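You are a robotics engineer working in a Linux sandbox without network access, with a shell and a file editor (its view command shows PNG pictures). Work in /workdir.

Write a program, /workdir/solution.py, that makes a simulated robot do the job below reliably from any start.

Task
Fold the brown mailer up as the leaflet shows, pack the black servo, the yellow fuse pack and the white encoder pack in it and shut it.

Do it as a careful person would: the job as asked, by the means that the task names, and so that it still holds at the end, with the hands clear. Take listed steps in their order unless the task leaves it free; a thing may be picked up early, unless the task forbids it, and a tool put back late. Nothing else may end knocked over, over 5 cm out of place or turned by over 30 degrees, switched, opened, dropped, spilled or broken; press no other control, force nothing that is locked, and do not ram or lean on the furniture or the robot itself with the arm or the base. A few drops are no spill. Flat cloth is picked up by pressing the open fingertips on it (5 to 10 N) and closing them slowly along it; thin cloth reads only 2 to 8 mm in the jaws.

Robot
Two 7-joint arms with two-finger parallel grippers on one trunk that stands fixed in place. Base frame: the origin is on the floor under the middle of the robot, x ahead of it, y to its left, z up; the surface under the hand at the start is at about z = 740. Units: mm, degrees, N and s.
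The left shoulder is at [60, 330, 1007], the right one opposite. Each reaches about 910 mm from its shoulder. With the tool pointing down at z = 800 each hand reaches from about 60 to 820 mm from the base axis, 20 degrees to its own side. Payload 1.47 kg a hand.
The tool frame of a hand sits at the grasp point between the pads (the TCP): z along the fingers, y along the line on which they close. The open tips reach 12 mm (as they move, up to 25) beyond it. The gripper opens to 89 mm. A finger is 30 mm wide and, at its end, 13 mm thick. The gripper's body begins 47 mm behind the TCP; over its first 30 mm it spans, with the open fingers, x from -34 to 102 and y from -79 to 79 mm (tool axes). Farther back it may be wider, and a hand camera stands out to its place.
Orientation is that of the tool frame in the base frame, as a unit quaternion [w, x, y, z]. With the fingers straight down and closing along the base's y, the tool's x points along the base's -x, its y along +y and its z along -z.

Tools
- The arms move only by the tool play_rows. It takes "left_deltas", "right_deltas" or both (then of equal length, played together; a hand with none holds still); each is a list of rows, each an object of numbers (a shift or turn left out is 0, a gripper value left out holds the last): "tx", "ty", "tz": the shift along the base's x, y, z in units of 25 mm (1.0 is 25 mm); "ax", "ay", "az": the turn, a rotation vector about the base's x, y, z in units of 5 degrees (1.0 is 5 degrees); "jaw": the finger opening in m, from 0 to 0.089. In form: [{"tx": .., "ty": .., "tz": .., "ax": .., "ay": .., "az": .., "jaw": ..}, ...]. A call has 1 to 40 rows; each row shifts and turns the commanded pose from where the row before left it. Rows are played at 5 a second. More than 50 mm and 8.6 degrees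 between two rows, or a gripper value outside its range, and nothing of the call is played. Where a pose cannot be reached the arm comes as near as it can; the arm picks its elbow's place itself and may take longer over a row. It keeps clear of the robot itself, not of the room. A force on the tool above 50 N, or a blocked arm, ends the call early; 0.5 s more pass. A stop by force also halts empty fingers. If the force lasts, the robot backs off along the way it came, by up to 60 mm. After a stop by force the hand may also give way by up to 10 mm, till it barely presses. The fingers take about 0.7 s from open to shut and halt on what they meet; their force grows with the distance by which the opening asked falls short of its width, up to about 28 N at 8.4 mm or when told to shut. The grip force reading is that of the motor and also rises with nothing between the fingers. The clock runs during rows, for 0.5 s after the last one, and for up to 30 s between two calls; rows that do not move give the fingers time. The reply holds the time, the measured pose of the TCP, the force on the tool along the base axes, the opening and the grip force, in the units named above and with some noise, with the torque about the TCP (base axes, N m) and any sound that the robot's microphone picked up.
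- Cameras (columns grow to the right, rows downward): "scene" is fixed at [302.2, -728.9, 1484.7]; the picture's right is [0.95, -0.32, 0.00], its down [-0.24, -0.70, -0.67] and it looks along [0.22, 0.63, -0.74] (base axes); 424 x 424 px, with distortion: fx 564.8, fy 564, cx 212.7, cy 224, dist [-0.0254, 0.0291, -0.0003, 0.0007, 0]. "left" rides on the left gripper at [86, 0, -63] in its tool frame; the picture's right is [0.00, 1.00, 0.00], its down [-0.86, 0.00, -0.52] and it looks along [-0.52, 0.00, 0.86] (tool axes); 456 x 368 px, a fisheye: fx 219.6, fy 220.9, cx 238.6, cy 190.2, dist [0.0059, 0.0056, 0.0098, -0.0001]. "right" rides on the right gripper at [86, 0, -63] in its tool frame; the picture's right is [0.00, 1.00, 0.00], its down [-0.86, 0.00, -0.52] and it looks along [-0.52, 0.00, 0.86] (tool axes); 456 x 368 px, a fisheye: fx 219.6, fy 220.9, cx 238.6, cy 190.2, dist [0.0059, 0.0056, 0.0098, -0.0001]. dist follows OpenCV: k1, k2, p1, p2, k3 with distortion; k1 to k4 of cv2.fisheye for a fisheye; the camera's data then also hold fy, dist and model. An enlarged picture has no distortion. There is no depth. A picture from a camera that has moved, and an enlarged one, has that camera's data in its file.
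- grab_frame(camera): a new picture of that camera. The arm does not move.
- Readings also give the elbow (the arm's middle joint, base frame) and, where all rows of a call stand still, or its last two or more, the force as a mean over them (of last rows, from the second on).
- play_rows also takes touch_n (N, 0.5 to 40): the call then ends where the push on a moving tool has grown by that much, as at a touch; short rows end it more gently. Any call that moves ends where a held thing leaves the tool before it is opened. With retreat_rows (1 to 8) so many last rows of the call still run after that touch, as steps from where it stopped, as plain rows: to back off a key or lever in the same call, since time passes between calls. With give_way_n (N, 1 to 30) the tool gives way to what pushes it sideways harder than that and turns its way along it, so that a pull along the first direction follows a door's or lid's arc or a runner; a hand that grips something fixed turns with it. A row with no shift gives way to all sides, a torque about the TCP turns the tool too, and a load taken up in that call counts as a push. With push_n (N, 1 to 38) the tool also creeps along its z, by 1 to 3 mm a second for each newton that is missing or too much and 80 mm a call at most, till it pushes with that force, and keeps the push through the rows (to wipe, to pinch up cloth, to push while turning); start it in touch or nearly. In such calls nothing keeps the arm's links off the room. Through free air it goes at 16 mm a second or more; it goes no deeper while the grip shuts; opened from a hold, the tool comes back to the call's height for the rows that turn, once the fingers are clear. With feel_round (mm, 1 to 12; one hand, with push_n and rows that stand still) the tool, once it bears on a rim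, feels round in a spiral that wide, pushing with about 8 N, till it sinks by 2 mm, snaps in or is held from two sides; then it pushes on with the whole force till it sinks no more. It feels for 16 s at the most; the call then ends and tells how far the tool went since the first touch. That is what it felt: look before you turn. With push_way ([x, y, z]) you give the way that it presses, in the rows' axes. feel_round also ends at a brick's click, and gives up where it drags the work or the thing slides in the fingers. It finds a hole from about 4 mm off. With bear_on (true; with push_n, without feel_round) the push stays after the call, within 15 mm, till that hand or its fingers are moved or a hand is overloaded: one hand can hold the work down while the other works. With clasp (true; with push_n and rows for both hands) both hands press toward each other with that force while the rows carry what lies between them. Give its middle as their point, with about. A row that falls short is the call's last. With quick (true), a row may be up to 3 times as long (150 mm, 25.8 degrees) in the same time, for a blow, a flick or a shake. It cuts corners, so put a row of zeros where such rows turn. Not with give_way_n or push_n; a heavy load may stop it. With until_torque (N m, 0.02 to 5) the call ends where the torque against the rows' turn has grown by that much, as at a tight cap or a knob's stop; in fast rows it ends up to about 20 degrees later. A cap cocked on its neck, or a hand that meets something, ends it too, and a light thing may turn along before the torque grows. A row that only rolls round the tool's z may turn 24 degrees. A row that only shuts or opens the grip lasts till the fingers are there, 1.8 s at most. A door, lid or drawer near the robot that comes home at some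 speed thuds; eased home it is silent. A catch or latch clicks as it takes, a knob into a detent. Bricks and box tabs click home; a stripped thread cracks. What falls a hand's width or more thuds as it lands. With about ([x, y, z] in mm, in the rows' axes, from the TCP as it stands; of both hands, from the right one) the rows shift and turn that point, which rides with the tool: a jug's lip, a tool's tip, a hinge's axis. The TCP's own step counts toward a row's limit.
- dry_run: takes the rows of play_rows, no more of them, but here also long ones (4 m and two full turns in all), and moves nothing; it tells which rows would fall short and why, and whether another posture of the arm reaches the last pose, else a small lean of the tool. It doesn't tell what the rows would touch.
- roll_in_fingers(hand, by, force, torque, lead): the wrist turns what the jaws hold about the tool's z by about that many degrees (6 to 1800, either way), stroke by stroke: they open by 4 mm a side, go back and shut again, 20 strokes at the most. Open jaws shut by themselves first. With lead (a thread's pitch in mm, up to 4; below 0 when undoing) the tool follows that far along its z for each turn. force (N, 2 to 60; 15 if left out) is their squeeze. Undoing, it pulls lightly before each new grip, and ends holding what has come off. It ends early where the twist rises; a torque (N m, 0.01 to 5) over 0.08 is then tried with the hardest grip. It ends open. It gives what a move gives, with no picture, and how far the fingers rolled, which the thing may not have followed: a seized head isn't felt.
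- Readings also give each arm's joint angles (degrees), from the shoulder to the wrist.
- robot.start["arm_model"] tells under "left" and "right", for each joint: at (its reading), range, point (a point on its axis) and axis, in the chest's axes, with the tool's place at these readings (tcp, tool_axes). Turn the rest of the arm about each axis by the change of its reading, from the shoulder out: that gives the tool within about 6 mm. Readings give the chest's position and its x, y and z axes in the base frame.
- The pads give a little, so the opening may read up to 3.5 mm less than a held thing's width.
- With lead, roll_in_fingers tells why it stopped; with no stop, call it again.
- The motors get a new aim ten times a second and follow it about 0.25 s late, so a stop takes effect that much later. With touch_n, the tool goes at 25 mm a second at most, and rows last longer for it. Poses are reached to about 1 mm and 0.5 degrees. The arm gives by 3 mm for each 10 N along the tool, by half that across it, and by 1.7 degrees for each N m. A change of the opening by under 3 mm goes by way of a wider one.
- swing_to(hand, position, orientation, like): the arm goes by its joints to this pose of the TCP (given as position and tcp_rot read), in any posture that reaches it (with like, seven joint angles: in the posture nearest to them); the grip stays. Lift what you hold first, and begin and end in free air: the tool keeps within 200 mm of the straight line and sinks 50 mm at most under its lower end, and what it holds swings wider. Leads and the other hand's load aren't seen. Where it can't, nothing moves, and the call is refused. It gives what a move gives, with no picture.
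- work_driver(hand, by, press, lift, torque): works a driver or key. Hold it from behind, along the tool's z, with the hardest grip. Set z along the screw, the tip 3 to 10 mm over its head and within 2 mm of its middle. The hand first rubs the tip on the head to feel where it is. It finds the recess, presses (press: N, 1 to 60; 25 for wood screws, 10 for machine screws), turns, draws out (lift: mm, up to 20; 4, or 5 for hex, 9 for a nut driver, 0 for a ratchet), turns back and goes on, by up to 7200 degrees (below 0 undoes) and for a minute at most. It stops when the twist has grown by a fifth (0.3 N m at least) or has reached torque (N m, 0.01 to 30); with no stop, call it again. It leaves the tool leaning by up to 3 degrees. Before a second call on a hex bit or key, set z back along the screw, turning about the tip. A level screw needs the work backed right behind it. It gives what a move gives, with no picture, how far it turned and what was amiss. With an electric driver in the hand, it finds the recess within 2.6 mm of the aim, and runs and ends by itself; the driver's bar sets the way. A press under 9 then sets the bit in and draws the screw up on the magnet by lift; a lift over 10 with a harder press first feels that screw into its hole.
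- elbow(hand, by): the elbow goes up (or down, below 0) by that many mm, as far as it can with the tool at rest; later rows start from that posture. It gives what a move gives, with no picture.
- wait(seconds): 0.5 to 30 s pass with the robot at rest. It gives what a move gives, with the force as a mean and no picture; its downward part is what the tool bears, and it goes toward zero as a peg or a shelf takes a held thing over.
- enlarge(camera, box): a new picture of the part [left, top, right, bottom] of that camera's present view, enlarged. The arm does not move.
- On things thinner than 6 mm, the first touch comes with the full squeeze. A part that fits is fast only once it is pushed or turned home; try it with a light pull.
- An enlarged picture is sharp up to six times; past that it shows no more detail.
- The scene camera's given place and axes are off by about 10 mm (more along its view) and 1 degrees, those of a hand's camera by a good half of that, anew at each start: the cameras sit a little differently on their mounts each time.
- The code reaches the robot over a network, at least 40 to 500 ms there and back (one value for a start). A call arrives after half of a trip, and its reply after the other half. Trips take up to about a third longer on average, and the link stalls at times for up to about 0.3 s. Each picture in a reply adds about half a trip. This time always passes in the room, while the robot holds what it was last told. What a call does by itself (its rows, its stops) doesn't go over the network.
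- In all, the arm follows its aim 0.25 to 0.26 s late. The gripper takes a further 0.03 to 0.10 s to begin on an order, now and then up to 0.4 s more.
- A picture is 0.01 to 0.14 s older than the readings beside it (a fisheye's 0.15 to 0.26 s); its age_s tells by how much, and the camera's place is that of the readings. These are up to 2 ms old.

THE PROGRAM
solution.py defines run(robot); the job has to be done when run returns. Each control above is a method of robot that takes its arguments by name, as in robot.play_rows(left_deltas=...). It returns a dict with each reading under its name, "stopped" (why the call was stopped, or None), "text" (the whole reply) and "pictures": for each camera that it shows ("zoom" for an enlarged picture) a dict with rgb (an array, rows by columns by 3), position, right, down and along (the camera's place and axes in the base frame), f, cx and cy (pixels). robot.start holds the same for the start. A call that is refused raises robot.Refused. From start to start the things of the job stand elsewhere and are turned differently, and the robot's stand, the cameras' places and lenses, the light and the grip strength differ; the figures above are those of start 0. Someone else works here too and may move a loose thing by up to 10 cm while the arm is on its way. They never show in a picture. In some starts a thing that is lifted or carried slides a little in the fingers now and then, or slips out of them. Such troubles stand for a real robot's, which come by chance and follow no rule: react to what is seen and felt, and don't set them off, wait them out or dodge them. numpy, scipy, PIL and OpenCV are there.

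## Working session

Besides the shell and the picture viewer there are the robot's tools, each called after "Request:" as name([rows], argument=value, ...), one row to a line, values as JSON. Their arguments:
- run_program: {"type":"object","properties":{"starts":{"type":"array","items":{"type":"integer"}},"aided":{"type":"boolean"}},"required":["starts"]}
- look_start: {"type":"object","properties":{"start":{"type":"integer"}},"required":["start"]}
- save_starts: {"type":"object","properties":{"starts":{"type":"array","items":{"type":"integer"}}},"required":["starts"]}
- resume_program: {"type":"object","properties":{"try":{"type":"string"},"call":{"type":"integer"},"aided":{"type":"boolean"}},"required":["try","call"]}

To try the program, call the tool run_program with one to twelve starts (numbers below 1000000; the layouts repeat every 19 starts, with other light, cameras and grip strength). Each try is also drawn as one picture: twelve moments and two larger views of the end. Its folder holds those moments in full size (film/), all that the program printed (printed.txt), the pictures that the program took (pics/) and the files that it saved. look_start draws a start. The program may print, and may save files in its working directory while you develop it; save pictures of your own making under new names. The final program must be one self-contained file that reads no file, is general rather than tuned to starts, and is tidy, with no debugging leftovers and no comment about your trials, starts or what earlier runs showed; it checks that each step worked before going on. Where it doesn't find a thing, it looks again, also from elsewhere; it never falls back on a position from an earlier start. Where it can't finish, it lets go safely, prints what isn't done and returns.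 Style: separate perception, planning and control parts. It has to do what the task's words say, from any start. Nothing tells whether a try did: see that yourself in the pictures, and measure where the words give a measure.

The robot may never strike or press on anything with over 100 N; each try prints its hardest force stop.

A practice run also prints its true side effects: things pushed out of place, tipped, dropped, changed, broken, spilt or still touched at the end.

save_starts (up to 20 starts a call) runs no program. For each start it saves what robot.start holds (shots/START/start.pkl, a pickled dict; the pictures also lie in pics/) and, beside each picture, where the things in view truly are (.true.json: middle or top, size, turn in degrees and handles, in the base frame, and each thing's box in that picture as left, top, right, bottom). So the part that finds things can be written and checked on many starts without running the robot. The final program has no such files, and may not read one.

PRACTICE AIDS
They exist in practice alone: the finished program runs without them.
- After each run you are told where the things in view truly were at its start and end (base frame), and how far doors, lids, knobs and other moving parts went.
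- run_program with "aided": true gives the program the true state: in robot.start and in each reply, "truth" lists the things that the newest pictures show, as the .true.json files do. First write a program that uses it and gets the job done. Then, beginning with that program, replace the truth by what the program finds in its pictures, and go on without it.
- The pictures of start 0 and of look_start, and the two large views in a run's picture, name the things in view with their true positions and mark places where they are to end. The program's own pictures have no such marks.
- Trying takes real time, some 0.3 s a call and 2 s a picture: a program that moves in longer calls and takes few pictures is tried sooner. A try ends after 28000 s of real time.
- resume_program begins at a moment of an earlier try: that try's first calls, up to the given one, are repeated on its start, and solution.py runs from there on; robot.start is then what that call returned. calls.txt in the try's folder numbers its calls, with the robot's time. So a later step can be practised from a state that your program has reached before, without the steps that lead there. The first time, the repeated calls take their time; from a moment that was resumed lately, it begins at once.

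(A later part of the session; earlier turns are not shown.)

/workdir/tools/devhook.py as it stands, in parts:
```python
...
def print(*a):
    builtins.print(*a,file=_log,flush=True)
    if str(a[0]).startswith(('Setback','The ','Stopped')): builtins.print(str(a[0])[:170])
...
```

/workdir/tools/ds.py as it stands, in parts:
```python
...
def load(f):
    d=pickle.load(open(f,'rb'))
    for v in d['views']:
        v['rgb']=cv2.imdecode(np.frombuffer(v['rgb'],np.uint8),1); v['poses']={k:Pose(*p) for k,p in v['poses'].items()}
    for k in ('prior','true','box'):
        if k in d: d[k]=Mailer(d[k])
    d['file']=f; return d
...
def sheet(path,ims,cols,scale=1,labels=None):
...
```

```bash
cd /workdir; cat src/40_control.py
```

```text
# =============================================================================================
# Control
# =============================================================================================

class Arms:
    """Plays paths of base-frame poses and keeps track of what has been commanded."""

    ROWS = 40

    def __init__(self, robot):
        self.robot, self.reply = robot, robot.start
        self.aim = {hand: self.pose(hand) for hand in HANDS}
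        self.heading = {hand: split_axes(hand, self.aim[hand].R)[1] for hand in HANDS}
        self.clicks = 0

    def pose(self, hand):
        w, x, y, z = self.reply[f"{hand}_tcp_rot"]
        return Pose(np.array(self.reply[f"{hand}_position"], float),
                    Rotation.from_quat([x, y, z, w]).as_matrix(), self.width(hand))

    def width(self, hand):
        return float(self.reply[f"{hand}_gripper_width"])

    def force(self, hand):
        return np.array(self.reply.get(f"{hand}_mean force", self.reply[f"{hand}_contact_force"]))

    def wait(self, seconds):
        self.note(self.robot.wait(seconds=seconds))

    def note(self, reply):
        self.reply = reply
        self.clicks += sum(line.count("click") for line in reply["text"].splitlines()
                           if line.startswith("heard"))

    def set_aim(self, hand, pose):
        self.aim[hand] = pose
        self.heading[hand] += wrap(split_axes(hand, pose.R)[1] - self.heading[hand])

    @staticmethod
    def spaced(start, poses, step, degrees):
        """The poses, with as many between them as the rows' lengths call for."""
        spaced = []
        for goal in poses:
            shift, spin = goal.p - start.p, rotation_vector(goal.R @ start.R.T)
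            count = int(max(np.linalg.norm(shift) / step, np.linalg.norm(spin) / degrees)) + 1
            spaced += [Pose(start.p + shift * k, turn(spin, k) @ start.R, goal.jaw)
                       for k in np.arange(1, count + 1) / count]
            start = goal
        return spaced

    @staticmethod
    def rows(start, poses):
        rows = []
        for before, after in zip([start] + poses, poses):
            values = [*(after.p - before.p) / 25, *rotation_vector(after.R @ before.R.T) / 5]
            row = {key: round(float(value), 5) for key, value
                   in zip(("tx", "ty", "tz", "ax", "ay", "az"), values) if abs(value) > 1e-5}
            if after.jaw is not None and (after is not before):
                row["jaw"] = float(np.clip(after.jaw, 0, 89)) / 1000
            rows.append(row)
        return rows

    def play(self, paths, carrying=False, leeway=16, **options):
        """Plays one pose a row for each given hand. Tells whether a touch ended it."""
        count = max(map(len, paths.values()))
        paths = {hand: path + path[-1:] * (count - len(path)) for hand, path in paths.items()}
        done = 0
        while done < count:
            part = {hand: path[done:done + self.ROWS] for hand, path in paths.items()}
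            rows = {f"{hand}_deltas": self.rows(self.aim[hand], part[hand]) for hand in part}
            self.note(self.robot.play_rows(**rows, **options))
            stopped = self.reply["stopped"]
            played = int(stopped.split("row ")[1].split()[0]) if stopped else self.ROWS
            for hand in part:
                for pose in part[hand][:played]:
                    self.set_aim(hand, pose)
                if stopped:
                    self.set_aim(hand, self.pose(hand))
            if not stopped:
                done += played
                self.check_reached(paths, leeway)
            elif "as much as was asked" in stopped:
                return True
            elif "held thing left" in stopped and not carrying:
                paths = {hand: self.spaced(self.aim[hand], path[done + played - 1:], 40, 8.4)
                         + path[-1:] for hand, path in paths.items()}
                done, count = 0, max(map(len, paths.values()))
            else:
                raise Setback(stopped)
        return False

    def check_reached(self, hands, leeway):
        short = [hand for hand in hands if np.linalg.norm(self.pose(hand).p - self.aim[hand].p) > leeway]
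        if short and "out of reach" in self.reply["text"]:
            for hand in hands:
                self.set_aim(hand, self.pose(hand))
            raise Setback(f"the {short[0]} hand fell short")

    def follow(self, hand, poses, step=40, degrees=8.3, still=0, **options):
        path = self.spaced(self.aim[hand], poses, step, degrees)
        return self.play({hand: path + path[-1:] * still}, **options)

    def shift(self, hand, *shift, **options):
        return self.follow(hand, [self.aim[hand].moved(*shift).opened(None)], **options)

    def grip(self, hand, jaw, still=1):
        self.follow(hand, [self.aim[hand].opened(jaw)], still=still)

    def route(self, hand, goals):
        """A path through free air on which the wrist turns only within its range."""
        start, heading, path = self.aim[hand], self.heading[hand], []
        for goal in goals:
            lean, new_lean = split_axes(hand, start.R)[0], split_axes(hand, goal.R)[0]
            new = wound(hand, goal)
            count = int(max(np.linalg.norm(goal.p - start.p) / 42,
                            np.hypot(new - heading, np.linalg.norm(new_lean - lean)) / 8)) + 1
            path += [Pose(start.p + (goal.p - start.p) * k,
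                          turn(lean + (new_lean - lean) * k)
                          @ hand_axes(hand, heading + (new - heading) * k), goal.jaw)
                     for k in np.arange(1, count + 1) / count]
            start, heading = goal, new
        return self.spaced(self.aim[hand], path, 48, 8.5)

    def travel(self, goals, **options):
        """Takes each given hand through its goals in free air and lets it come to rest."""
        paths = {hand: self.route(hand, goals[hand]) for hand in goals}
        self.play({hand: path + path[-1:] for hand, path in paths.items()}, leeway=35, **options)
        for hand in goals:
            self.set_aim(hand, self.pose(hand))

    def reaches(self, hand, goals):
        """Whether the arm reaches the goals with some way to spare."""
        path = self.route(hand, [goal.moved(unit(from_shoulder(hand, goal.p)) * 22) for goal in goals])
        path = path[::-(len(path) // self.ROWS + 2)][::-1]
        reply = self.robot.dry_run(**{f"{hand}_deltas": self.rows(self.aim[hand], path)})
        return "fall short" not in reply["text"]

    def is_twisted(self, hand):
        """Whether the arm has drifted far from the posture with the elbow straight up."""
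        angles = self.reply[f"{hand}_joint angles"]
        return max(abs(angles[2]), abs(angles[4])) > 55

    def swing(self, hand, pose):
        """Goes by the joints to a pose that points down, with the elbow straight up."""
        inward, heading = bearing(hand, pose.p), wound(hand, pose)
        x, y, z, w = Rotation.from_matrix(pose.R).as_quat().tolist()
        self.note(self.robot.swing_to(
            hand=hand, position=pose.p.tolist(), orientation=[w, x, y, z],
            like=[inward, -18, 0, 127, 0, 70, float(heading + inward - 180)]))
        self.heading[hand] = heading
        self.set_aim(hand, self.pose(hand))

    def touch_down(self, hand, pose, newtons=3):
        """Lowers the hand until it meets something at about the given pose."""
        self.follow(hand, [pose.moved(0, 0, 7)])
        if not self.follow(hand, [pose.moved(0, 0, -8)], step=3, touch_n=newtons):
            raise Setback(f"the {hand} hand met nothing to press on")

    def bear_down(self, hand, newtons):
        """Keeps a push downward, with no pull to the side."""
        give = np.zeros(2)
        for still in (6, 3, 3, 3):
            rows = [{"tx": float(give[0]) / 75, "ty": float(give[1]) / 75}] * 3 + [{}] * still
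            self.note(self.robot.play_rows(**{f"{hand}_deltas": rows}, push_n=newtons,
                                           push_way=[0, 0, -1], bear_on=True))
            give = self.force(hand)[:2] / 2
            if np.linalg.norm(give) < 0.75:
                break
        self.set_aim(hand, self.pose(hand))
```

```bash
cd /workdir; cat tools/devhook.py; cat tools/shutlog.py; cat tools/eyehook.py; ls runs/058_start35 | head -30; cat tools/mk.sh
```

```text
# ---- DEV: logging
import builtins
_log=open('log.txt','w')
def print(*a):
    builtins.print(*a,file=_log,flush=True)
    if str(a[0]).startswith(('Setback','The ','Stopped')): builtins.print(str(a[0])[:170])
_insist=Job.insist
def insist(s,what,*a): print('##',what,'t%.0f'%s.arms.reply.get('clock',0)); return _insist(s,what,*a)
Job.insist=insist
_note=Arms.note
def note(s,r):
    _note(s,r); s.calls=getattr(s,'calls',0)+1
    odd=[l[:170] for l in r['text'].split('\n') if not l.startswith(('left_','right_','chest','clock','truth','stops so far')) and 'joints allow' not in l and 'as much as was asked' not in l]
    F=[np.linalg.norm(s.force(h)) for h in HANDS]
    if odd or max(F)>24: print('   ! t%.0f'%r['clock'],odd,[s.force(h).round().tolist() for h in HANDS] if max(F)>24 else '')
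Arms.note=note
_sd=Job.check_held
def ch(s,hand,name,grasp): print('    held',name,s.arms.width(hand),'lean',grasp.lean,'head %.0f'%s.arms.heading[hand]); _sd(s,hand,name,grasp)
Job.check_held=ch
_note2=Arms.note
def note2(s,r):
    _note2(s,r)
    for h in HANDS:
        q=np.array(r[h+'_joint angles']); lo,hi=QQ.get(h,(q,q)); QQ[h]=np.minimum(lo,q),np.maximum(hi,q)
QQ={}
Arms.note=note2
_insist2=Job.insist
def insist2(s,what,*a):
    try: return _insist2(s,what,*a)
    finally:
        print('   Q',*[h[0]+' '+' '.join('%d:%d'%(a,b) for a,b in zip(*QQ[h])) for h in QQ]); QQ.clear()
Job.insist=insist2
_sw=Arms.swing
def sw(s,hand,pose):
    q=np.round(s.reply[hand+'_joint angles']).astype(int).tolist(); t=s.reply['clock']; _sw(s,hand,pose); print('   swing',hand,q,np.round(s.reply[hand+'_joint angles']).astype(int).tolist(),'%.1fs'%(s.reply['clock']-t))
Arms.swing=sw


# ---- DEV: truth at the sub-steps of shutting
def tlog(s,tag):
    T={}
    for c in ('scene',): T.update({t['name']:t for t in s.arms.robot.grab_frame(camera=c).get('truth',[])})
    if not T: return
    b=true_box(T,s.box); tip=b.spot('tuck flap',286,0)[0]; fw=b.spot('front wall',-119,0,CARD)[0]
    print('   S %-7s d(%.1f %.1f %.1f) r%.2f bw%.0f lid%.0f tuck%.0f wg %.0f %.0f tip-fw(%.0f,%.0f)'%(tag,*[b[k]-s.box[k] for k in('x','y','yaw')],b['rocked'],b['back wall'],b['lid'],b['tuck flap'],b['left lid wing'],b['right lid wing'],*(tip-fw)[[0,2]]),[s.arms.force(h).round().astype(int).tolist() for h in HANDS])
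_go=Job.go
def go(s,hand,*p,**k):
    r=_go(s,hand,*p,**k)
    if getattr(s,'shutting',0): tlog(s,hand[0]+str(len(p)))
    return r
Job.go=go
_shut=Job.shut
def shut(s,attempt):
    global TUCK_IN
    s.shutting=1; keep=TUCK_IN
    if attempt==0 and TRIAL and int(s.box['x']*1000)%3==0:
        TUCK_IN=93; print('The trial failure')
    try: _shut(s,attempt)
    finally: TUCK_IN=keep
Job.shut=shut
TRIAL=1


# ---- DEV: perception logged against truth, saving all views
import pickle
from scipy.optimize import least_squares
SHORT=lambda n:''.join({'left':'L','right':'R','lid':'lid','tuck':'tuck','flap':'','wall':'w','wing':'g'}.get(w,w[0]) for w in n.split())
def brief(b): return '(%.1f,%.1f,%.1f) '%(b['x'],b['y'],b['yaw'])+' '.join('%s=%.0f'%(SHORT(k),v) for k,v in b.items() if k not in('x','y','yaw') and abs(v)>0.6)
def true_box(T,prior):
    b=Mailer(prior); data=[]
    for n,t in T.items():
        if 'now' in t: b[n[13:]]=t['now']
    for n,t in T.items():
        if 'now' in t:
            k=n[13:]; pn=PANELS[k]; u={'front ear':-88.2,'back ear':88.2,'lid wing':172.3}.get(k.split(' ',1)[-1],pn.hinge[0])
            data.append((pn.parent,np.array([u,pn.hinge[1],1.4]),np.array(t['pivot'])))
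    if 'brown mailer' in T:
        t=T['brown mailer']; data.append(('base',np.array([0,0,1.4]),np.array(t['centre']))); b.update(x=t['centre'][0],y=t['centre'][1],yaw=t['yaw']+90,rocked=t['tilt']/max(b['back wall'],5))
    if len(data)<3: return b
    keys=('x','y','yaw','rocked'); x0=np.array([b[k] for k in keys],float)
    def f(x):
        P=b.but(dict(zip(keys,x))).placed(); return np.r_[np.concatenate([P[n][0]@p+P[n][1]-q for n,p,q in data]),(x-x0)[2:]*[0.7,50]]
    return b.but(dict(zip(keys,map(float,least_squares(f,x0,loss='soft_l1').x))))
_Eyes=Eyes
class LogEyes(_Eyes):
    n=0; all={}
    def views(s,hands):
        out=[]; s.T={}; poses={k:s.arms.pose(k) for k in HANDS}
        for h in hands:
            r=s.robot.grab_frame(camera=h); c=dict(r['pictures'][h]); s.T.update({t['name']:t for t in r.get('truth',[])})
            v=View(h,c,poses); c['rgb']=cv2.imencode('.png',c['rgb'])[1].tobytes(); c['hand']=h; c['poses']={k:tuple(p) for k,p in poses.items()}; v.raw=c; out.append(v)
        s.all={**s.all,**s.T}; s.last=out
        return s.prepared(out)
    def save(s,kind,views,**d):
        LogEyes.n+=1; d={k:(dict(v) if isinstance(v,Mailer) else v) for k,v in d.items()}
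        pickle.dump(dict(kind=kind,T=s.T,views=[v.raw for v in views],eyes=(s.mounts,s.whites,s.table and tuple(s.table)),**d),open('v%03d_%s.pkl'%(LogEyes.n,kind),'wb'))
    def diff(s,b,T):
        if not s.T: return ''
        return ' | err %s '%np.round([b[k]-T[k] for k in('x','y','yaw')],1)+' '.join('%s%+.0f'%(SHORT(k),b[k]-T[k]) for k in T if k not in('x','y','yaw') and abs(b[k]-T[k])>(0.6 if k=='rocked' else 3.5))
    def find_blank(s,views): s.save('blank',views); return _Eyes.find_blank(s,views)
    def calibrate(s,views,box):
        T=true_box(s.all,box); s.save('calib',views,true=T,all=s.all); b=_Eyes.calibrate(s,views,box); print('start',brief(b),s.diff(b,T),np.round(s.table,2)); return b
    def find_thing(s,name,views,box):
        s.save('thing',views,name=name,box=box,all=s.all); th=_Eyes.find_thing(s,name,views,box); t=s.all.get(name)
        print('  v%d'%LogEyes.n,name,th and (np.round(th[1:4]).tolist(),th.size),t and th and 'err %s tilt %s'%(np.round([th.x-t['centre'][0],th.y-t['centre'][1],wrap(th.yaw-t['yaw'],180)]),t['tilt']) or t and t['centre'] or ''); return th
    def track(s,box,loose):
        b=None
        try: b=_Eyes.track(s,box,loose); return b
        finally:
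            T=true_box(s.T,b or box); s.save('track',s.last,prior=box,loose=loose,true=T,found=b)
            print('  v%d t%.0f'%(LogEyes.n,s.arms.reply['clock']),b and 'ag%.2f '%agreement(s.last,b)+brief(b)+s.diff(b,T) or 'LOST '+brief(T))
    def is_packed(s,name,box):
        r=_Eyes.is_packed(s,name,box); t=s.all.get(name); s.save('packed',s.last,name=name,box=box)
        print('   packed',name,r,[[int(area_in_box(v,box,n)) for v in s.last] for n in BODIES],t and (box.from_base(np.array(t['centre'])).round(),t['yaw'],t['tilt'])); return r
Eyes=LogEyes
calls.txt
film
film.png
log.txt
pics
printed.txt
solution.py
v001_blank.pkl
v002_calib.pkl
v003_thing.pkl
v004_thing.pkl
v005_thing.pkl
v006_thing.pkl
v007_thing.pkl
v008_thing.pkl
v009_thing.pkl
v010_thing.pkl
v011_thing.pkl
v012_track.pkl
v013_track.pkl
v014_track.pkl
v015_track.pkl
v016_track.pkl
v017_track.pkl
v018_track.pkl
v019_track.pkl
v020_track.pkl
v021_track.pkl
v022_track.pkl
v023_track.pkl
cd /workdir
case "$1" in
 truth) cat src/*.py tools/devhook.py tools/truthhook.py;;
 dev) cat src/*.py tools/devhook.py tools/eyehook.py;;
 *) cat src/*.py;;
esac > solution.py
[ -n "$2" ] && cat $2 >> solution.py
python3 -c "import ast;ast.parse(open('solution.py').read())"
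```

```bash
cd /workdir; sed -n "/## roll the left/,/v32/p" runs/058_start35/log.txt | cut -c1-260; echo; sed -n "/## roll the left/,/## roll the right/p" runs/058_start26/log.txt | cut -c1-260 | head -70
```

```text
## roll the left side in t509
   swing right [-3, -17, 5, 133, 2, 64, 91] [10, -18, -6, 133, -2, 65, -72] 4.3s
  v29 t521 ag0.95 (464.0,-20.4,0.2) Lfe=94 Lbe=96 Rfe=93 Rbe=94 bw=59 fw=88 | err [ 0.7 -1.2  0.1] 
  v30 t530 ag0.96 (459.1,-19.6,0.1) Lfe=94 Lbe=96 Rfe=93 Rbe=94 bw=88 fw=88 | err [-0.4 -0.5 -0. ] 
  v31 t576 ag0.93 (460.0,-17.5,0.6) Lfe=90 Lbe=90 Rfe=93 Rbe=94 bw=87 fw=89 Low=91 Lwt=86 Liw=94 | err [-0.6 -0.2  0.1] Lwt+16 Liw-12
The attempt to roll the left side in didn't take.
   swing right [1, -17, 2, 132, 1, 65, -88] [9, -18, -6, 133, -2, 65, -146] 2.2s
  v32 t584 ag0.98 (459.8,-18.4,0.5) Lfe=90 Lbe=90 Rfe=93 Rbe=94 bw=87 fw=87 Low=91 Lwt=86 Liw=94 | err [-0.7 -1.   0.1] Lwt+16 Liw-12

## roll the left side in t384
   swing right [-2, -17, 5, 133, 2, 64, 91] [10, -18, -6, 132, -2, 65, -70] 4.1s
   ! t395 ['right hand out of reach, approached as far as the arm can: row 8 (row 8: the arm is stretched; short by 34.0 mm and 5.0 degrees)'] 
  v25 t395 ag0.77 (531.2,-19.5,-0.8) Lfe=93 Lbe=93 Rfe=94 Rbe=96 bw=57 fw=88 | err [-0.6 -1.2 -0.3] Llidg-60 Rbe+5
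  v26 t403 ag0.74 (527.4,-18.4,-0.6) Lfe=93 Lbe=93 Rfe=94 Rbe=96 bw=88 fw=86 | err [ 1.7 -0.4  0.3] Llidg-59 Rbe+5
   ! t427 [] [[-11.0, 7.0, 31.0], [3.0, -3.0, -3.0]]
   ! t429 [] [[-8.0, 7.0, 35.0], [3.0, -3.0, -4.0]]
   ! t430 [] [[-6.0, 5.0, 29.0], [4.0, -3.0, -4.0]]
   ! t431 [] [[-6.0, 6.0, 30.0], [4.0, -3.0, -4.0]]
  v27 t444 LOST (456.0,18.7,14.8) Lfe=89 Lbe=89 Llidg=73 Rfe=94 Rbe=96 Rlidg=2 bw=63 fw=86 Low=45 Lwt=45 Liw=58 lid=8 tuck=1
Setback while trying to roll the left side in: the mailer isn't to be made out
   swing right [-4, -18, 6, 133, 2, 64, -87] [5, -18, -2, 133, -1, 65, -146] 2.0s
  v28 t460 ag0.67 (442.1,58.1,19.9) Lfe=90 Lbe=90 Rfe=94 Rbe=96 bw=70 fw=55 Low=90 Lwt=86 Liw=94 | err [-0.9 -2.8  0.8] Llidg-68 bw+6 fw-31 Low+47 Lwt+42 Liw+37 lid-11
   swing right [9, -17, -5, 132, -1, 65, -162] [3, -17, 0, 132, 0, 65, -98] 2.1s
   swing left [-30, -21, 30, 132, 11, 66, -172] [8, -18, -4, 133, -1, 65, -92] 2.6s
  v29 t480 ag0.56 (449.6,62.8,17.0) Lfe=90 Lbe=90 Rfe=94 Rbe=96 bw=74 fw=55 Low=90 Lwt=86 Liw=94 | err [ 6.3  1.9 -2.2] Llidg-68 Rbe+6 bw+10 fw-31 Low+47 Lwt+42 Liw+37 lid-11
  v30 t490 ag0.67 (450.7,61.1,17.4) Lfe=90 Lbe=90 Rfe=94 Rbe=96 bw=89 fw=55 Low=90 Lwt=86 Liw=94 | err [19.9  0.2  0.6] Llidg-67 Rbe+6 bw+18 Low+45 Lwt+39 Liw+32 lid-18
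   ! t517 ['stopped in row 5 (left hand): the held thing left the tool; the commanded pose is now the measured one'] 
Setback while trying to roll the left side in: it found no way there; nothing moved
Setback while trying to roll the left side in: it found no way there; nothing moved
Setback while trying to roll the left side in: it found no way there; nothing moved
   Q l -64:138 -29:70 -143:58 105:169 -45:101 25:83 -177:-91 r -4:17 -17:75 -5:16 23:132 -2:61 52:107 -161:91
Stopped: couldn't roll the left side in. Not done: roll the left side in; roll the right side in; pack the black servo; pack the yellow fuse pack; pack the white encoder pack; fold the left lid wing in; fold the right lid wing in; bend the tuck flap; shut the 
```

```bash
cd /workdir; sed -n "1,/## roll the left/p" runs/058_start26/log.txt | grep -v '^   Q' | cut -c1-220
```

```text
## find the mailer and the things t0
   swing left [39, -18, -15, 125, -5, 72, -154] [4, -18, -1, 133, 0, 65, -147] 1.5s
   swing right [-50, 44, 81, 92, -44, 82, -145] [3, -18, 0, 133, 0, 65, -147] 2.6s
start (554.3,-49.8,-11.8)   | err [ 0.1 -0.8  0.1]  [ 432.25   -0.    919.    528.   -669.  ]
  v3 black servo ([537.0, 222.0, 85.0], (40, 36, 20)) err [-3. -1.  3.] tilt 0
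  v4 yellow fuse pack ([661.0, 222.0, 171.0], (56, 36, 17)) err [-1.  0.  3.] tilt 0
  v5 white encoder pack ([507.0, -340.0, 84.0], (52, 42, 19)) err [-0. -0.  0.] tilt 0
## make room for the blank t16
  v6 black servo ([536.0, 226.0, 86.0], (40, 36, 20)) err [-4.  3.  4.] tilt 0
  v7 black servo ([538.0, 221.0, 81.0], (40, 36, 20)) err [-2. -2. -1.] tilt 0
    held black servo 40.7 lean 0 head 86
    held black servo 40.7 lean 0 head 30
  v8 black servo ([585.0, 302.0, 27.0], (40, 36, 20)) err [-2.  1.  0.] tilt 0
## crease the back wall t80
  v9 t84 ag0.98 (554.1,-49.9,-11.8)  | err [-0. -1.  0.] 
  v10 t98 ag0.97 (535.3,-20.6,-2.3)  | err [-0.1 -1.1  0. ] 
  v11 t111 ag0.97 (532.8,-20.3,-1.2)  | err [-0.3 -1.3  0.1] 
  v12 t125 ag0.97 (528.8,-19.9,-0.4)  | err [-0.2 -1.3 -0. ] 
   swing right [-1, -17, 4, 133, 1, 65, -150] [3, -18, 0, 133, 0, 65, 3] 3.9s
  v13 t136 ag0.95 (529.5,-19.3,-0.5)  | err [ 0.3 -0.5 -0.1] 
  v14 t164 ag0.93 (532.1,-18.8,-0.2) r=1 bw=30 | err [ 1.4 -0.3 -0.1] 
## raise the front wall t164
  v15 t172 ag0.93 (532.2,-18.6,-0.2) r=1 bw=30 | err [ 2.  -0.3 -0.1] 
   ! t205 ['stopped in row 3 (right hand): the held thing left the tool; the commanded pose is now the measured one'] 
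  v16 t208 ag0.96 (532.8,-18.3,-0.4) Lfe=-12 Rfe=-12 bw=28 fw=85 | err [ 0.1 -0.7 -0.1] 
## raise the back wall t208
   swing left [41, -21, -33, 133, -13, 66, -151] [0, -18, 3, 133, 1, 65, 92] 5.7s
   swing right [8, -17, -5, 133, -2, 65, 5] [-2, -18, 4, 133, 1, 65, 92] 2.7s
  v17 t226 ag0.91 (532.7,-16.7,-0.4) Lfe=-12 Rfe=-12 bw=27 fw=85 | err [ 0.   0.9 -0. ] 
   ! t256 ['stopped in row 3 (left hand): the held thing left the tool; the commanded pose is now the measured one'] 
   swing right [-4, -18, 7, 133, 2, 65, 91] [-1, -18, 4, 132, 1, 65, 92] 1.7s
  v18 t262 ag0.96 (532.9,-17.9,-0.3) Lfe=-12 Rfe=-12 bw=71 fw=84 | err [ 1.  -0.1  0.2] 
## fold the right ears in t262
   swing right [-1, -18, 4, 133, 1, 65, 92] [9, -18, -5, 133, -2, 65, -90] 4.5s
  v19 t271 ag0.93 (532.0,-18.1,-0.5) Lfe=-12 Rfe=-12 bw=71 fw=84 | err [ 0.2 -0.2 -0.1] 
  v20 t278 ag0.96 (531.0,-18.7,-0.6) Lfe=-12 Rfe=-12 bw=68 fw=88 | err [ 0.3 -1.   0.1] 
   swing right [-59, -32, 53, 131, 26, 71, -141] [5, -17, -2, 133, -1, 65, -90] 2.2s
  v21 t322 ag0.92 (530.5,-18.6,-0.6) Lfe=-12 Rfe=94 Rbe=96 bw=58 fw=87 | err [-0.1 -0.7  0. ] 
## fold the left ears in t322
   swing right [7, -18, -4, 133, -1, 65, -90] [-3, -18, 6, 133, 2, 65, 91] 4.5s
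   swing left [2, -18, 1, 133, 0, 64, 92] [6, -18, -3, 133, -1, 65, -87] 4.4s
  v22 t339 ag0.93 (531.1,-19.7,-0.7) Lfe=-12 Rfe=94 Rbe=96 bw=58 fw=86 | err [ 0.3 -1.7 -0.1] Rbe+5
  v23 t346 ag0.91 (532.5,-19.9,-0.6) Lfe=-12 Rfe=94 Rbe=96 bw=59 fw=88 | err [ 0.3 -1.6 -0.2] Rbe+5
  v24 t384 ag0.88 (532.2,-20.1,-0.6) Lfe=93 Lbe=93 Rfe=94 Rbe=96 bw=57 fw=88 | err [ 0.6 -1.8 -0.1] Llidg-60 Rbe+5
## roll the left side in t384
```

View /workdir/runs/058_start26/film.png

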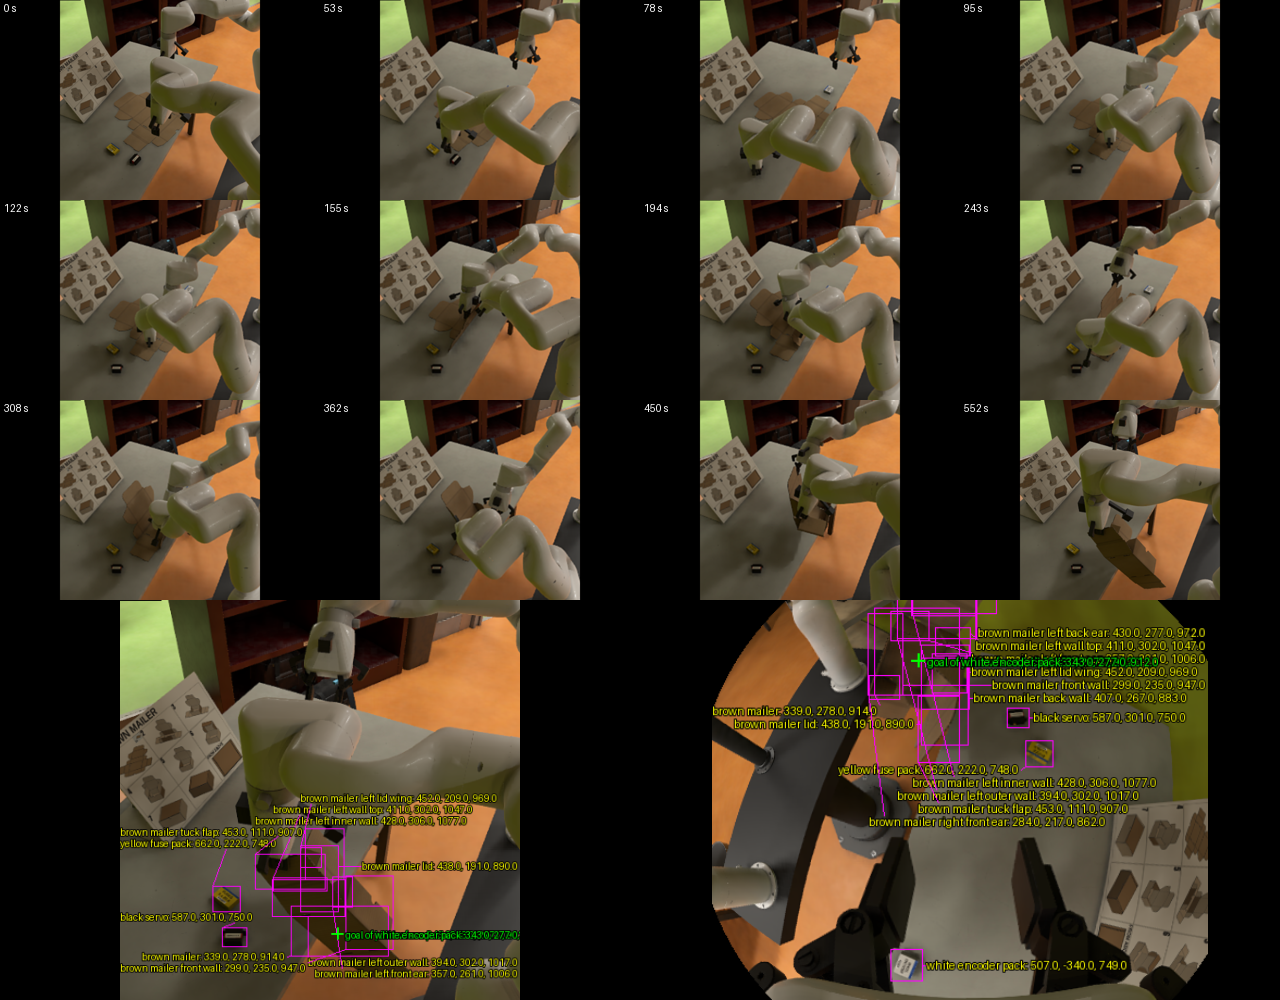

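```bash
cd /workdir; for d in runs/056_* runs/057_* runs/058_*; do echo -n "$(basename $d) "; sed -n "/## fold the right ears/,/## roll the left/p" $d/log.txt | grep '^  v' | awk '{bw="";for(i=1;i<=NF;i++){if($i~/^bw=/)bw=$i; if($i~/lidg/)bw=bw" "$i}; printf "%s %s |", (NR==1?$4:""), bw}'; sed -n "/## fold the right ears/,/## roll the left/p" $d/log.txt | grep -c '!' ; done
```

```text
056_start10 (427.6,-10.0,-1.3) bw=71 | bw=67 | bw=58 | bw=59 | bw=59 | bw=58 |0
056_start11 (392.5,-2.3,-1.1) bw=71 | bw=68 | bw=58 | bw=58 | bw=59 | bw=58 |0
056_start15 (485.1,-42.6,1.1) bw=72 | bw=69 | bw=60 | bw=60 | bw=60 | bw=60 |0
056_start16 (465.7,-20.6,0.0) bw=72 | bw=68 | bw=58 | bw=57 | bw=58 | bw=57 |0
056_start18 (471.1,-23.1,0.3) bw=71 | bw=70 | bw=58 | bw=58 | bw=59 | bw=59 |0
056_start2 (439.9,10.5,-1.7) bw=75 | bw=71 | bw=63 | bw=62 | bw=63 | bw=60 |0
056_start3 (459.4,-22.8,-0.3) bw=71 | bw=70 | bw=59 | bw=59 | bw=59 | bw=59 |0
056_start4 (476.0,-20.4,-1.0) bw=72 | bw=69 | bw=59 | bw=59 | bw=60 | bw=57 |0
056_start5 (469.1,-22.0,-0.6) bw=71 | bw=69 | bw=60 | bw=59 | bw=59 | bw=59 |0
056_start6 (485.8,-15.8,-2.9) bw=71 | bw=70 | bw=60 | bw=60 | bw=60 | bw=59 |0
056_start7 (534.8,-18.5,-1.9) bw=71 | bw=67 | bw=59 | bw=59 | bw=59 | bw=58 |0
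056_start8 (487.5,-18.2,-0.9) bw=71 | bw=68 | bw=58 | bw=58 | bw=58 | bw=57 |0
057_start19 (396.7,-21.3,-0.6) bw=72 | bw=69 | bw=61 | bw=61 | bw=61 | bw=57 |0
057_start20 (481.3,37.0,0.4) bw=71 | bw=70 | bw=60 | bw=60 | bw=60 | bw=58 |0
057_start25 (481.4,-22.8,-0.8) bw=71 | bw=70 | bw=59 | bw=59 | bw=59 | bw=58 |0
057_start27 (474.0,-21.9,0.3) bw=72 | bw=70 | bw=59 | bw=59 | bw=59 | bw=70 | bw=70 | bw=69 | bw=61 |1
057_start28 (480.4,-41.1,0.6) bw=71 | bw=69 | bw=58 | bw=58 | bw=58 | bw=56 |0
057_start3 (461.1,-43.0,-0.4) bw=71 | bw=69 | bw=58 | bw=58 | bw=58 | bw=58 |0
057_start30 (374.9,10.2,-2.0) bw=73 | bw=70 | bw=61 | bw=61 | bw=61 | bw=61 |0
057_start31 (479.6,-1.0,1.0) bw=71 | bw=68 | bw=57 | bw=58 | bw=58 | bw=58 |0
057_start32 (422.7,-9.5,-2.0) bw=72 | bw=66 | bw=59 | bw=59 | bw=59 | bw=57 |0
057_start33 (433.9,-10.7,-0.7) bw=74 | bw=70 | bw=62 | bw=62 | bw=62 | bw=59 |0
057_start36 (476.9,-23.6,2.3) bw=71 | bw=69 | bw=59 | bw=59 | bw=59 | bw=58 |0
057_start7 (528.9,-23.6,-2.2) bw=75 | bw=72 | bw=62 | bw=63 | bw=63 | bw=63 |0
058_start20 (476.9,41.0,-1.1) bw=72 | bw=70 | bw=60 | bw=60 | bw=60 | bw=59 |0
058_start21 (455.1,-1.1,-0.5) bw=72 | bw=71 | bw=58 | bw=58 | bw=58 | bw=58 |0
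058_start23 (480.1,-14.2,-0.1) bw=71 | bw=69 | bw=60 | bw=60 | bw=60 | bw=57 |0
058_start26 (532.0,-18.1,-0.5) bw=71 | bw=68 | bw=58 | bw=58 | bw=59 | bw=57 Llidg-60 |0
058_start27 (481.5,-18.0,-0.7) bw=72 | bw=70 | bw=59 | bw=59 | bw=60 | bw=58 |0
058_start30 (373.0,-12.2,-1.8) bw=76 | bw=73 | bw=63 | bw=62 | bw=63 | bw=61 |0
058_start31 (480.8,-0.1,1.7) bw=71 | bw=69 | bw=57 | bw=58 | bw=58 | bw=57 |0
058_start33 (451.9,-20.7,0.1) bw=70 | bw=68 | bw=58 | bw=58 | bw=58 | bw=59 |0
058_start35 (462.7,-20.3,-0.2) bw=71 | bw=68 | bw=58 | bw=58 | bw=59 | bw=59 |0
058_start36 (477.8,-18.6,-0.1) bw=71 | bw=69 | bw=60 | bw=60 | bw=60 | bw=58 |0
```

```bash
cd /workdir; cat src/10_geometry.py
```

```text
"""Folds a roll-end mailer from its flat blank, packs three things in it and shuts it.

Units are mm, degrees and N. The mailer's frame has its origin on the table under the middle
of the base panel, with u toward the lid, v to the left and z up.
"""
import itertools
from collections import namedtuple

import cv2
import numpy as np
from scipy.ndimage import median_filter
from scipy.spatial.transform import Rotation


# =============================================================================================
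# Geometry and models
# =============================================================================================

X, Y, Z = np.eye(3)
TABLE_Z = 740.0
HANDS = ("left", "right")
SIDE = {"left": 1, "right": -1}
OTHER = {"left": "right", "right": "left"}


class Setback(Exception):
    """A step went wrong in a way that another attempt may mend."""


class Unfinished(Exception):
    """The job can't be carried on."""


def sin(degrees):
    return np.sin(np.radians(degrees))


def cos(degrees):
    return np.cos(np.radians(degrees))


def tan(degrees):
    return np.tan(np.radians(degrees))


def wrap(degrees, period=360):
    return (degrees + period / 2) % period - period / 2


def ramp(x, keys, values):
    return float(np.interp(x, keys, values))


def unit(vector):
    vector = np.asarray(vector, float)
    return vector / np.linalg.norm(vector, axis=-1, keepdims=True)


def turn(axis, degrees=1.0):
    """Rotation matrix of the rotation vector axis * degrees."""
    return cv2.Rodrigues(np.radians(np.asarray(axis, float) * degrees))[0]


def rotation_vector(matrix):
    return Rotation.from_matrix(matrix).as_rotvec(degrees=True)


def frame(z, x):
    """Right-handed axes with the given z and with x as near to the given one as can be."""
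    z = unit(z)
    x = unit(np.asarray(x, float) - z * (z @ x))
    return np.column_stack([x, np.cross(z, x), z])


class Pose(namedtuple("Pose", "p R jaw")):
    """Place and axes of a tool, and the opening of its fingers (None: as it is)."""

    def moved(self, *shift):
        return self._replace(p=self.p + np.ravel(shift))

    def backed(self, distance):
        return self.moved(-self.R[:, 2] * distance)

    def opened(self, jaw):
        return self._replace(jaw=jaw)

    def turned(self, rotation, about):
        return Pose(about + rotation @ (self.p - about), rotation @ self.R, self.jaw)


# ---- The hands

def camera_way(hand, heading):
    """Where a hand's camera stands: 0 toward the robot, 90 toward the other arm."""
    return np.array([-cos(heading), -SIDE[hand] * sin(heading), 0.0])


def hand_axes(hand, heading=0, ahead=0, outward=0):
    """Axes of a hand that points down, its wrist leaning ahead and to its own side."""
    return frame([-tan(ahead), -SIDE[hand] * tan(outward), -1], camera_way(hand, heading))


def split_axes(hand, R):
    """The lean (a level rotation vector) and the heading that make up a hand's axes."""
    axis = np.cross(-Z, R[:, 2])
    size = np.linalg.norm(axis)
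    lean = axis / max(size, 1e-9) * np.degrees(np.arctan2(size, -R[2, 2]))
    x = turn(lean).T @ R[:, 0]
    return lean, np.degrees(np.arctan2(-SIDE[hand] * x[1], -x[0]))


def from_shoulder(hand, point):
    """The level way from the hand's shoulder to a point."""
    return (point - [60, 330 * SIDE[hand], 0]) * [1, 1, 0]


def bearing(hand, point):
    """By what angle the arm is turned inward when its hand is at the point."""
    x, y, _ = from_shoulder(hand, point)
    return float(np.degrees(np.arctan2(-SIDE[hand] * y, x)))


def least_heading(hand, point):
    """The heading at which the wrist's last joint nears its end; it has 330 degrees from there."""
    return 12 - bearing(hand, point)


def wound(hand, pose):
    """The pose's heading, as counted within the wrist's range."""
    low = least_heading(hand, pose.p) - 15
    return (split_axes(hand, pose.R)[1] - low) % 360 + low


def tip_reach(jaw):
    """How far the fingertips reach beyond the TCP."""
    return ramp(jaw, [0, 15, 30, 45, 60, 75, 89], [24.3, 25.2, 25.0, 23.7, 21.0, 17.3, 12.2])


def tips_at(point, R, jaw=0):
    """The pose that has the point midway between the fingertips."""
    return Pose(np.asarray(point, float) - R[:, 2] * tip_reach(jaw), R, jaw)


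def touching(point, R, way, jaw=0):
    """The pose whose foremost fingertip corner, seen along the way, is at the point."""
    corner = np.clip((R.T @ way)[:2] / 0.1, -1, 1) * [15, 6.5 + jaw / 2]
    return tips_at(point - R[:, :2] @ corner, R, jaw)


def hand_blocks(jaw):
    """Corners (low, high) of blocks in the tool frame that enclose a hand."""
    tip, half = tip_reach(jaw), jaw / 2
    finger = [((-15, half, tip - 38), (15, half + 6.5, tip)),
              ((-8, half + 6.5, tip - 48), (8, half + 13, tip - 9)),
              ((-12, half + 2, tip - 68), (12, half + 30, tip - 48)),
              ((-6, 50, -88), (6, 86, -44))]
    body = [((-20, -50, -78), (28, 50, -48)), ((-56, -45, -152), (37, 45, -78)),
            ((-45, -45, -300), (45, 45, -152)), ((36, -15, -125), (102, 15, -60))]
    blocks = np.array(finger + list(np.array(finger) * [1, -1, 1]) + body, float)
    return blocks.min(axis=1), blocks.max(axis=1)


# ---- The mailer

CARD = 2.8
HEEL = np.array([56.0, 0, 0])
Panel = namedtuple("Panel", "parent hinge axis outline")


def blank_panels():
    """The panels of the flat blank, each with the crease about which it folds up."""
    def both_halves(half):
        return half + [(u, -v) for u, v in reversed(half)]

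    panels = {
        "base": Panel(None, (0, 0), Y, both_halves([(-56, 88), (56, 88)])),
        "front wall": Panel("base", (-56, 0), Y, both_halves(
            [(-108, 0.1), (-111.2, 7.8), (-119, 11), (-119, 85), (-56, 85)])),
        "back wall": Panel("base", (56, 0), -Y, both_halves([(56, 85), (119, 85)])),
        "lid": Panel("back wall", (119, 0), -Y, both_halves([(119, 77), (229, 77)])),
        "tuck flap": Panel("lid", (229, 0), -Y, both_halves(
            [(229, 72.3), (266, 72.3), (273.7, 70.8), (280.1, 66.4), (284.5, 60), (286, 52.3)]))}
    ear = [(117, 85), (115.3, 112), (101, 137), (62.5, 137), (59.3, 134), (59.3, 85)]
    inner = [(54, 158.5), (51, 219), (41, 219), (40, 222.5), (20, 222.5), (19, 219)]
    for hand, s in SIDE.items():
        for name, parent, hinge, outline in (
                ("front ear", "front wall", 85, [(-u, v) for u, v in ear]),
                ("back ear", "back wall", 85, ear),
                ("outer wall", "base", 88, [(-58, 88), (58, 88), (58, 151.5), (-58, 151.5)]),
                ("wall top", f"{hand} outer wall", 151.5,
                 [(-55, 151.5), (55, 151.5), (55, 158.5), (-55, 158.5)]),
                ("inner wall", f"{hand} wall top", 158.5,
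                 inner + [(-u, v) for u, v in reversed(inner)]),
                ("lid wing", "lid", 77, [(122, 77), (124, 88), (131, 99), (142, 111), (156, 122),
                                         (169, 130.5), (204, 130.5), (222.5, 77)])):
            panels[f"{hand} {name}"] = Panel(parent, (0, hinge * s), X * s,
                                             [(u, v * s) for u, v in outline])
    return panels


def outline_points(outline, spacing):
    """Points along a closed outline, at the card's middle depth, and the outward normal of each."""
    corners = np.array([(u, v, CARD / 2) for u, v in outline])
    sides = np.roll(corners, -1, axis=0) - corners
    winding = np.sign(np.cross(corners, sides)[:, 2].sum())
    points, normals = [], []
    for corner, side in zip(corners, sides):
        count = int(np.linalg.norm(side) / spacing + 0.5)
        points += [corner + side * (k + 0.5) / count for k in range(count)]
        normals += [unit(np.cross(side, Z)) * winding for _ in range(count)]
    return np.array(points), np.array(normals)


def rim_points(outline, spacing):
    """The corners of an outline and points between them, at the card's middle depth."""
    corners = np.array([(u, v, CARD / 2) for u, v in outline])
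    return np.vstack([np.linspace(a, b, int(np.linalg.norm(b - a) / spacing) + 1, endpoint=False)
                      for a, b in zip(corners, np.roll(corners, -1, axis=0))])


PANELS = blank_panels()
SMALL_FLAPS = [f"{hand} {name}" for hand in HANDS for name in ("front ear", "back ear", "lid wing")]
SPRINGY = ["front wall", "back wall", "lid", "tuck flap"] + SMALL_FLAPS
PANEL_POINTS = {name: outline_points(panel.outline, 10)[0] for name, panel in PANELS.items()}


class Mailer(dict):
    """State of the mailer: x, y, yaw, each crease's angle, and whether it has rocked onto its lid."""

    def __missing__(self, key):
        return 0.0

    def but(self, changes):
        return Mailer({**self, **changes})

    @property
    def origin(self):
        return np.array([self["x"], self["y"], TABLE_Z])

    @property
    def axes(self):
        return turn(Z, self["yaw"])

    @property
    def rock(self):
        return turn(Y, self["rocked"] * self["back wall"])

    def toward(self, other, share):
        return self.but({key: self[key] + (other[key] - self[key]) * share for key in ("x", "y", "yaw")})

    def near(self, other, distance, degrees, sideways=None):
        return (abs(self["x"] - other["x"]) < distance and abs(self["yaw"] - other["yaw"]) < degrees
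                and abs(self["y"] - other["y"]) < (sideways or distance))

    def folds(self):
        """For each panel, the rotation and shift from the flat blank to the mailer's frame."""
        found = {}
        for name, panel in PANELS.items():
            R, t = found.get(panel.parent, (np.eye(3), np.zeros(3)))
            hinge, fold = np.array([*panel.hinge, CARD / 2]), turn(panel.axis, self[name])
            found[name] = R @ fold, R @ (hinge - fold @ hinge) + t
        return found

    def spot(self, name, u, v, depth=0.0):
        """A point of a panel, at a depth from its outside, and the panel's axes."""
        R, t = self.folds()[name]
        return R @ [u, v, depth] + t, R

    def placed(self):
        """For each panel, the rotation and shift from the flat blank to the base frame."""
        axes, origin = self.axes @ self.rock, self.origin + self.axes @ (HEEL - self.rock @ HEEL)
        return {name: (axes @ R, axes @ t + origin) for name, (R, t) in self.folds().items()}

    def to_base(self, pose):
        return Pose(self.origin + self.axes @ pose.p, self.axes @ pose.R, pose.jaw)

    def from_base(self, point):
        return self.axes.T @ (point - self.origin)


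# ---- The things to pack

BODIES = {"black servo": (40, 36, 20), "yellow fuse pack": (56, 36, 17),
          "white encoder pack": (52, 42, 19)}


def block_corners(place, length, width, height):
    """The upper corners of a block that stands on the table at (x, y, yaw)."""
    corners = np.array([(-1, -1, 2), (1, -1, 2), (1, 1, 2), (-1, 1, 2)]) / 2 * [length, width, height]
    return corners @ turn(Z, place[2]).T + [*place[:2], TABLE_Z]


class Thing(namedtuple("Thing", "name x y yaw size")):
    """A thing at rest; its size is given along its yaw, across it and upward."""

    @property
    def foot(self):
        return np.array([self.x, self.y, TABLE_Z])

    @property
    def rim(self):
        corners = block_corners((self.x, self.y, self.yaw), *self.size)
        return np.vstack(np.linspace(corners, np.roll(corners, 1, axis=0), 5, endpoint=False))
```

```bash
cd /workdir; ls runs/058_start26/film; ls runs/058_start26/pics | wc -l; awk 'NR>0' runs/058_start26/calls.txt | awk '{print}' | grep -n "" | awk -F'[ :]+' '1' | sed -n 1,3p; grep -n " 3[4-8][0-9]\.[0-9]* *s\| 3[4-8][0-9] *s" runs/058_start26/calls.txt | cut -c1-170 | head -30
```

```text
00_0s.png
01_53s.png
02_78s.png
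03_95s.png
04_122s.png
05_155s.png
06_194s.png
07_243s.png
08_308s.png
09_362s.png
10_450s.png
11_552s.png
108
1:1 1.5 s swing_to
2:2 4.1 s swing_to
3:3 5.8 s play_rows
158:158 341.7 s play_rows
159:159 343.4 s play_rows
160:160 344.8 s play_rows
161:161 345.9 s play_rows
162:162 346.1 s grab_frame
163:163 346.5 s grab_frame
164:164 348.4 s play_rows
165:165 349.9 s play_rows
166:166 358.7 s play_rows
167:167 362.1 s play_rows
168:168 363.5 s play_rows
169:169 365.3 s play_rows
170:170 366.9 s play_rows
171:171 375.2 s play_rows
172:172 378.4 s play_rows
173:173 379.7 s play_rows
174:174 381.2 s play_rows
175:175 382.5 s play_rows
176:176 384.5 s play_rows
177:177 384.7 s grab_frame
178:178 385.1 s grab_frame
179:179 387.9 s play_rows
```

```bash
cd /workdir; cat tools/ds.py | head -40; python3 - <<'E'
import cv2,pickle,numpy as np
a=cv2.resize(cv2.imread('runs/058_start26/film/09_362s.png'),(552,552))
ims=[a[:368*0+552]]
row=[]
for f in ('v023_track.pkl','v024_track.pkl'):
    d=pickle.load(open('runs/058_start26/'+f,'rb')) if 0 else None
import glob
ps=sorted(glob.glob('runs/058_start26/pics/*.png')); print(ps[-24:])
E
```

```text
"""dataset access + program source"""
import sys,glob,pickle,time,os,numpy as np,cv2
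exec(''.join(open(f).read() for f in sorted(glob.glob('/workdir/src/*.py'))))
def load(f):
    d=pickle.load(open(f,'rb'))
    for v in d['views']:
        v['rgb']=cv2.imdecode(np.frombuffer(v['rgb'],np.uint8),1); v['poses']={k:Pose(*p) for k,p in v['poses'].items()}
    for k in ('prior','true','box'):
        if k in d: d[k]=Mailer(d[k])
    d['file']=f; return d
def files(run,kind='*'): return sorted(glob.glob(f'/workdir/runs/{run}/v*_{kind}.pkl'))
def sheet(path,ims,cols,scale=1,labels=None):
    ims=[cv2.resize(i,None,fx=scale,fy=scale,interpolation=cv2.INTER_AREA if scale<1 else cv2.INTER_LINEAR) for i in ims]
    h=max(i.shape[0] for i in ims); w=max(i.shape[1] for i in ims); o=np.zeros((h*-(-len(ims)//cols),w*cols,3),np.uint8)
    for k,i in enumerate(ims):
        if i.ndim==2: i=np.dstack([i]*3)
        i=np.ascontiguousarray(i)
        if labels: cv2.putText(i,str(labels[k]),(3,13),0,0.45,(255,0,0),1)
        o[k//cols*h:k//cols*h+i.shape[0],k%cols*w:k%cols*w+i.shape[1]]=i
    cv2.imwrite(path,o[...,::-1])
SHORT=lambda n:''.join({'left':'L','right':'R','lid':'lid','tuck':'tuck','flap':'','wall':'w','wing':'g'}.get(w,w[0]) for w in n.split())
def brief(b): return '(%.1f,%.1f,%.1f) '%(b['x'],b['y'],b['yaw'])+' '.join('%s=%.0f'%(SHORT(k),v) for k,v in b.items() if k not in('x','y','yaw') and abs(v)>0.6)
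def mkviews(d): return [View(v['hand'],v,v['poses']) for v in d['views']]
def fixrock(b):
    b=Mailer(b)
    if 'rock' in b: b['rocked']=float(b.pop('rock')>12)
    return b
class DE(Eyes):
    def __init__(s): Eyes.__init__(s,None,None)
    def views(s,hands): return s.prepared(s.cur)
RUNS=[r for r in [os.path.basename(os.path.dirname(f)) for f in sorted(glob.glob('/workdir/runs/*/v002_calib.pkl'))] if r[:3] not in ('053','055')]
def eyes_for(run):
    E=DE(); d=load(files(run,'calib')[0]); V=E.prepared(mkviews(d)); b0=E.find_blank(V[:2]); b=E.calibrate(E.prepared(V),b0); return E,V,b0,b,d
def overlay(v,box,rgb):
    im=cv2.resize(np.uint8(255*(rgb/255)**0.7),None,fx=2,fy=2); im[~cv2.resize(np.uint8(v.usable),None,fx=2,fy=2).astype(bool),2]=160
    for p in np.split(v.project(RIMS.placed(box)),RIMS.breaks): cv2.polylines(im,[np.int32((p*2+0.5)*16)],True,(0,255,255),1,cv2.LINE_AA,4)
    s=Silhouette(v,box,4)
    for p,w,o,t in zip(s.target,s.weight,s.offset,s.on_table): cv2.circle(im,tuple(np.int32(p*2+1).tolist()),2,(0,255,0) if w>0.4 and abs(o)<1.8 else (255,0,0) if t else (255,255,0),-1)
    return im
def cached(run):
['runs/058_start26/pics/155_left.png', 'runs/058_start26/pics/156_right.png', 'runs/058_start26/pics/161_left.png', 'runs/058_start26/pics/162_right.png', 'runs/058_start26/pics/180_left.png', 'runs/058_start26/pics/181_right.png', 'runs/058_start26/pics/188_left.png', 'runs/058_start26/pics/189_right.png', 'runs/058_start26/pics/195_left.png', 'runs/058_start26/pics/196_right.png', 'runs/058_start26/pics/212_left.png', 'runs/058_start26/pics/213_right.png', 'runs/058_start26/pics/217_left.png', 'runs/058_start26/pics/218_right.png', 'runs/058_start26/pics/223_left.png', 'runs/058_start26/pics/224_right.png', 'runs/058_start26/pics/247_left.png', 'runs/058_start26/pics/248_right.png',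 'runs/058_start26/pics/257_left.png', 'runs/058_start26/pics/258_right.png', 'runs/058_start26/pics/265_left.png', 'runs/058_start26/pics/266_right.png', 'runs/058_start26/pics/270_left.png', 'runs/058_start26/pics/271_right.png']
```

```bash
cd /workdir; python3 - <<'E'
exec(open('tools/ds.py').read())
ims=[cv2.resize(cv2.imread('runs/058_start26/film/09_362s.png')[...,::-1],(456,456))]
for f in ('v023','v024'):
    d=load(glob.glob('runs/058_start26/'+f+'*')[0])
    ims+=[np.uint8(255*(v['rgb']/255)**0.7) for v in d['views']]
ims.append(cv2.resize(cv2.imread('runs/058_start26/film/08_308s.png')[...,::-1],(456,456)))
sheet('tmp/a.png',ims,3)
E
```

```text
(no output)
```

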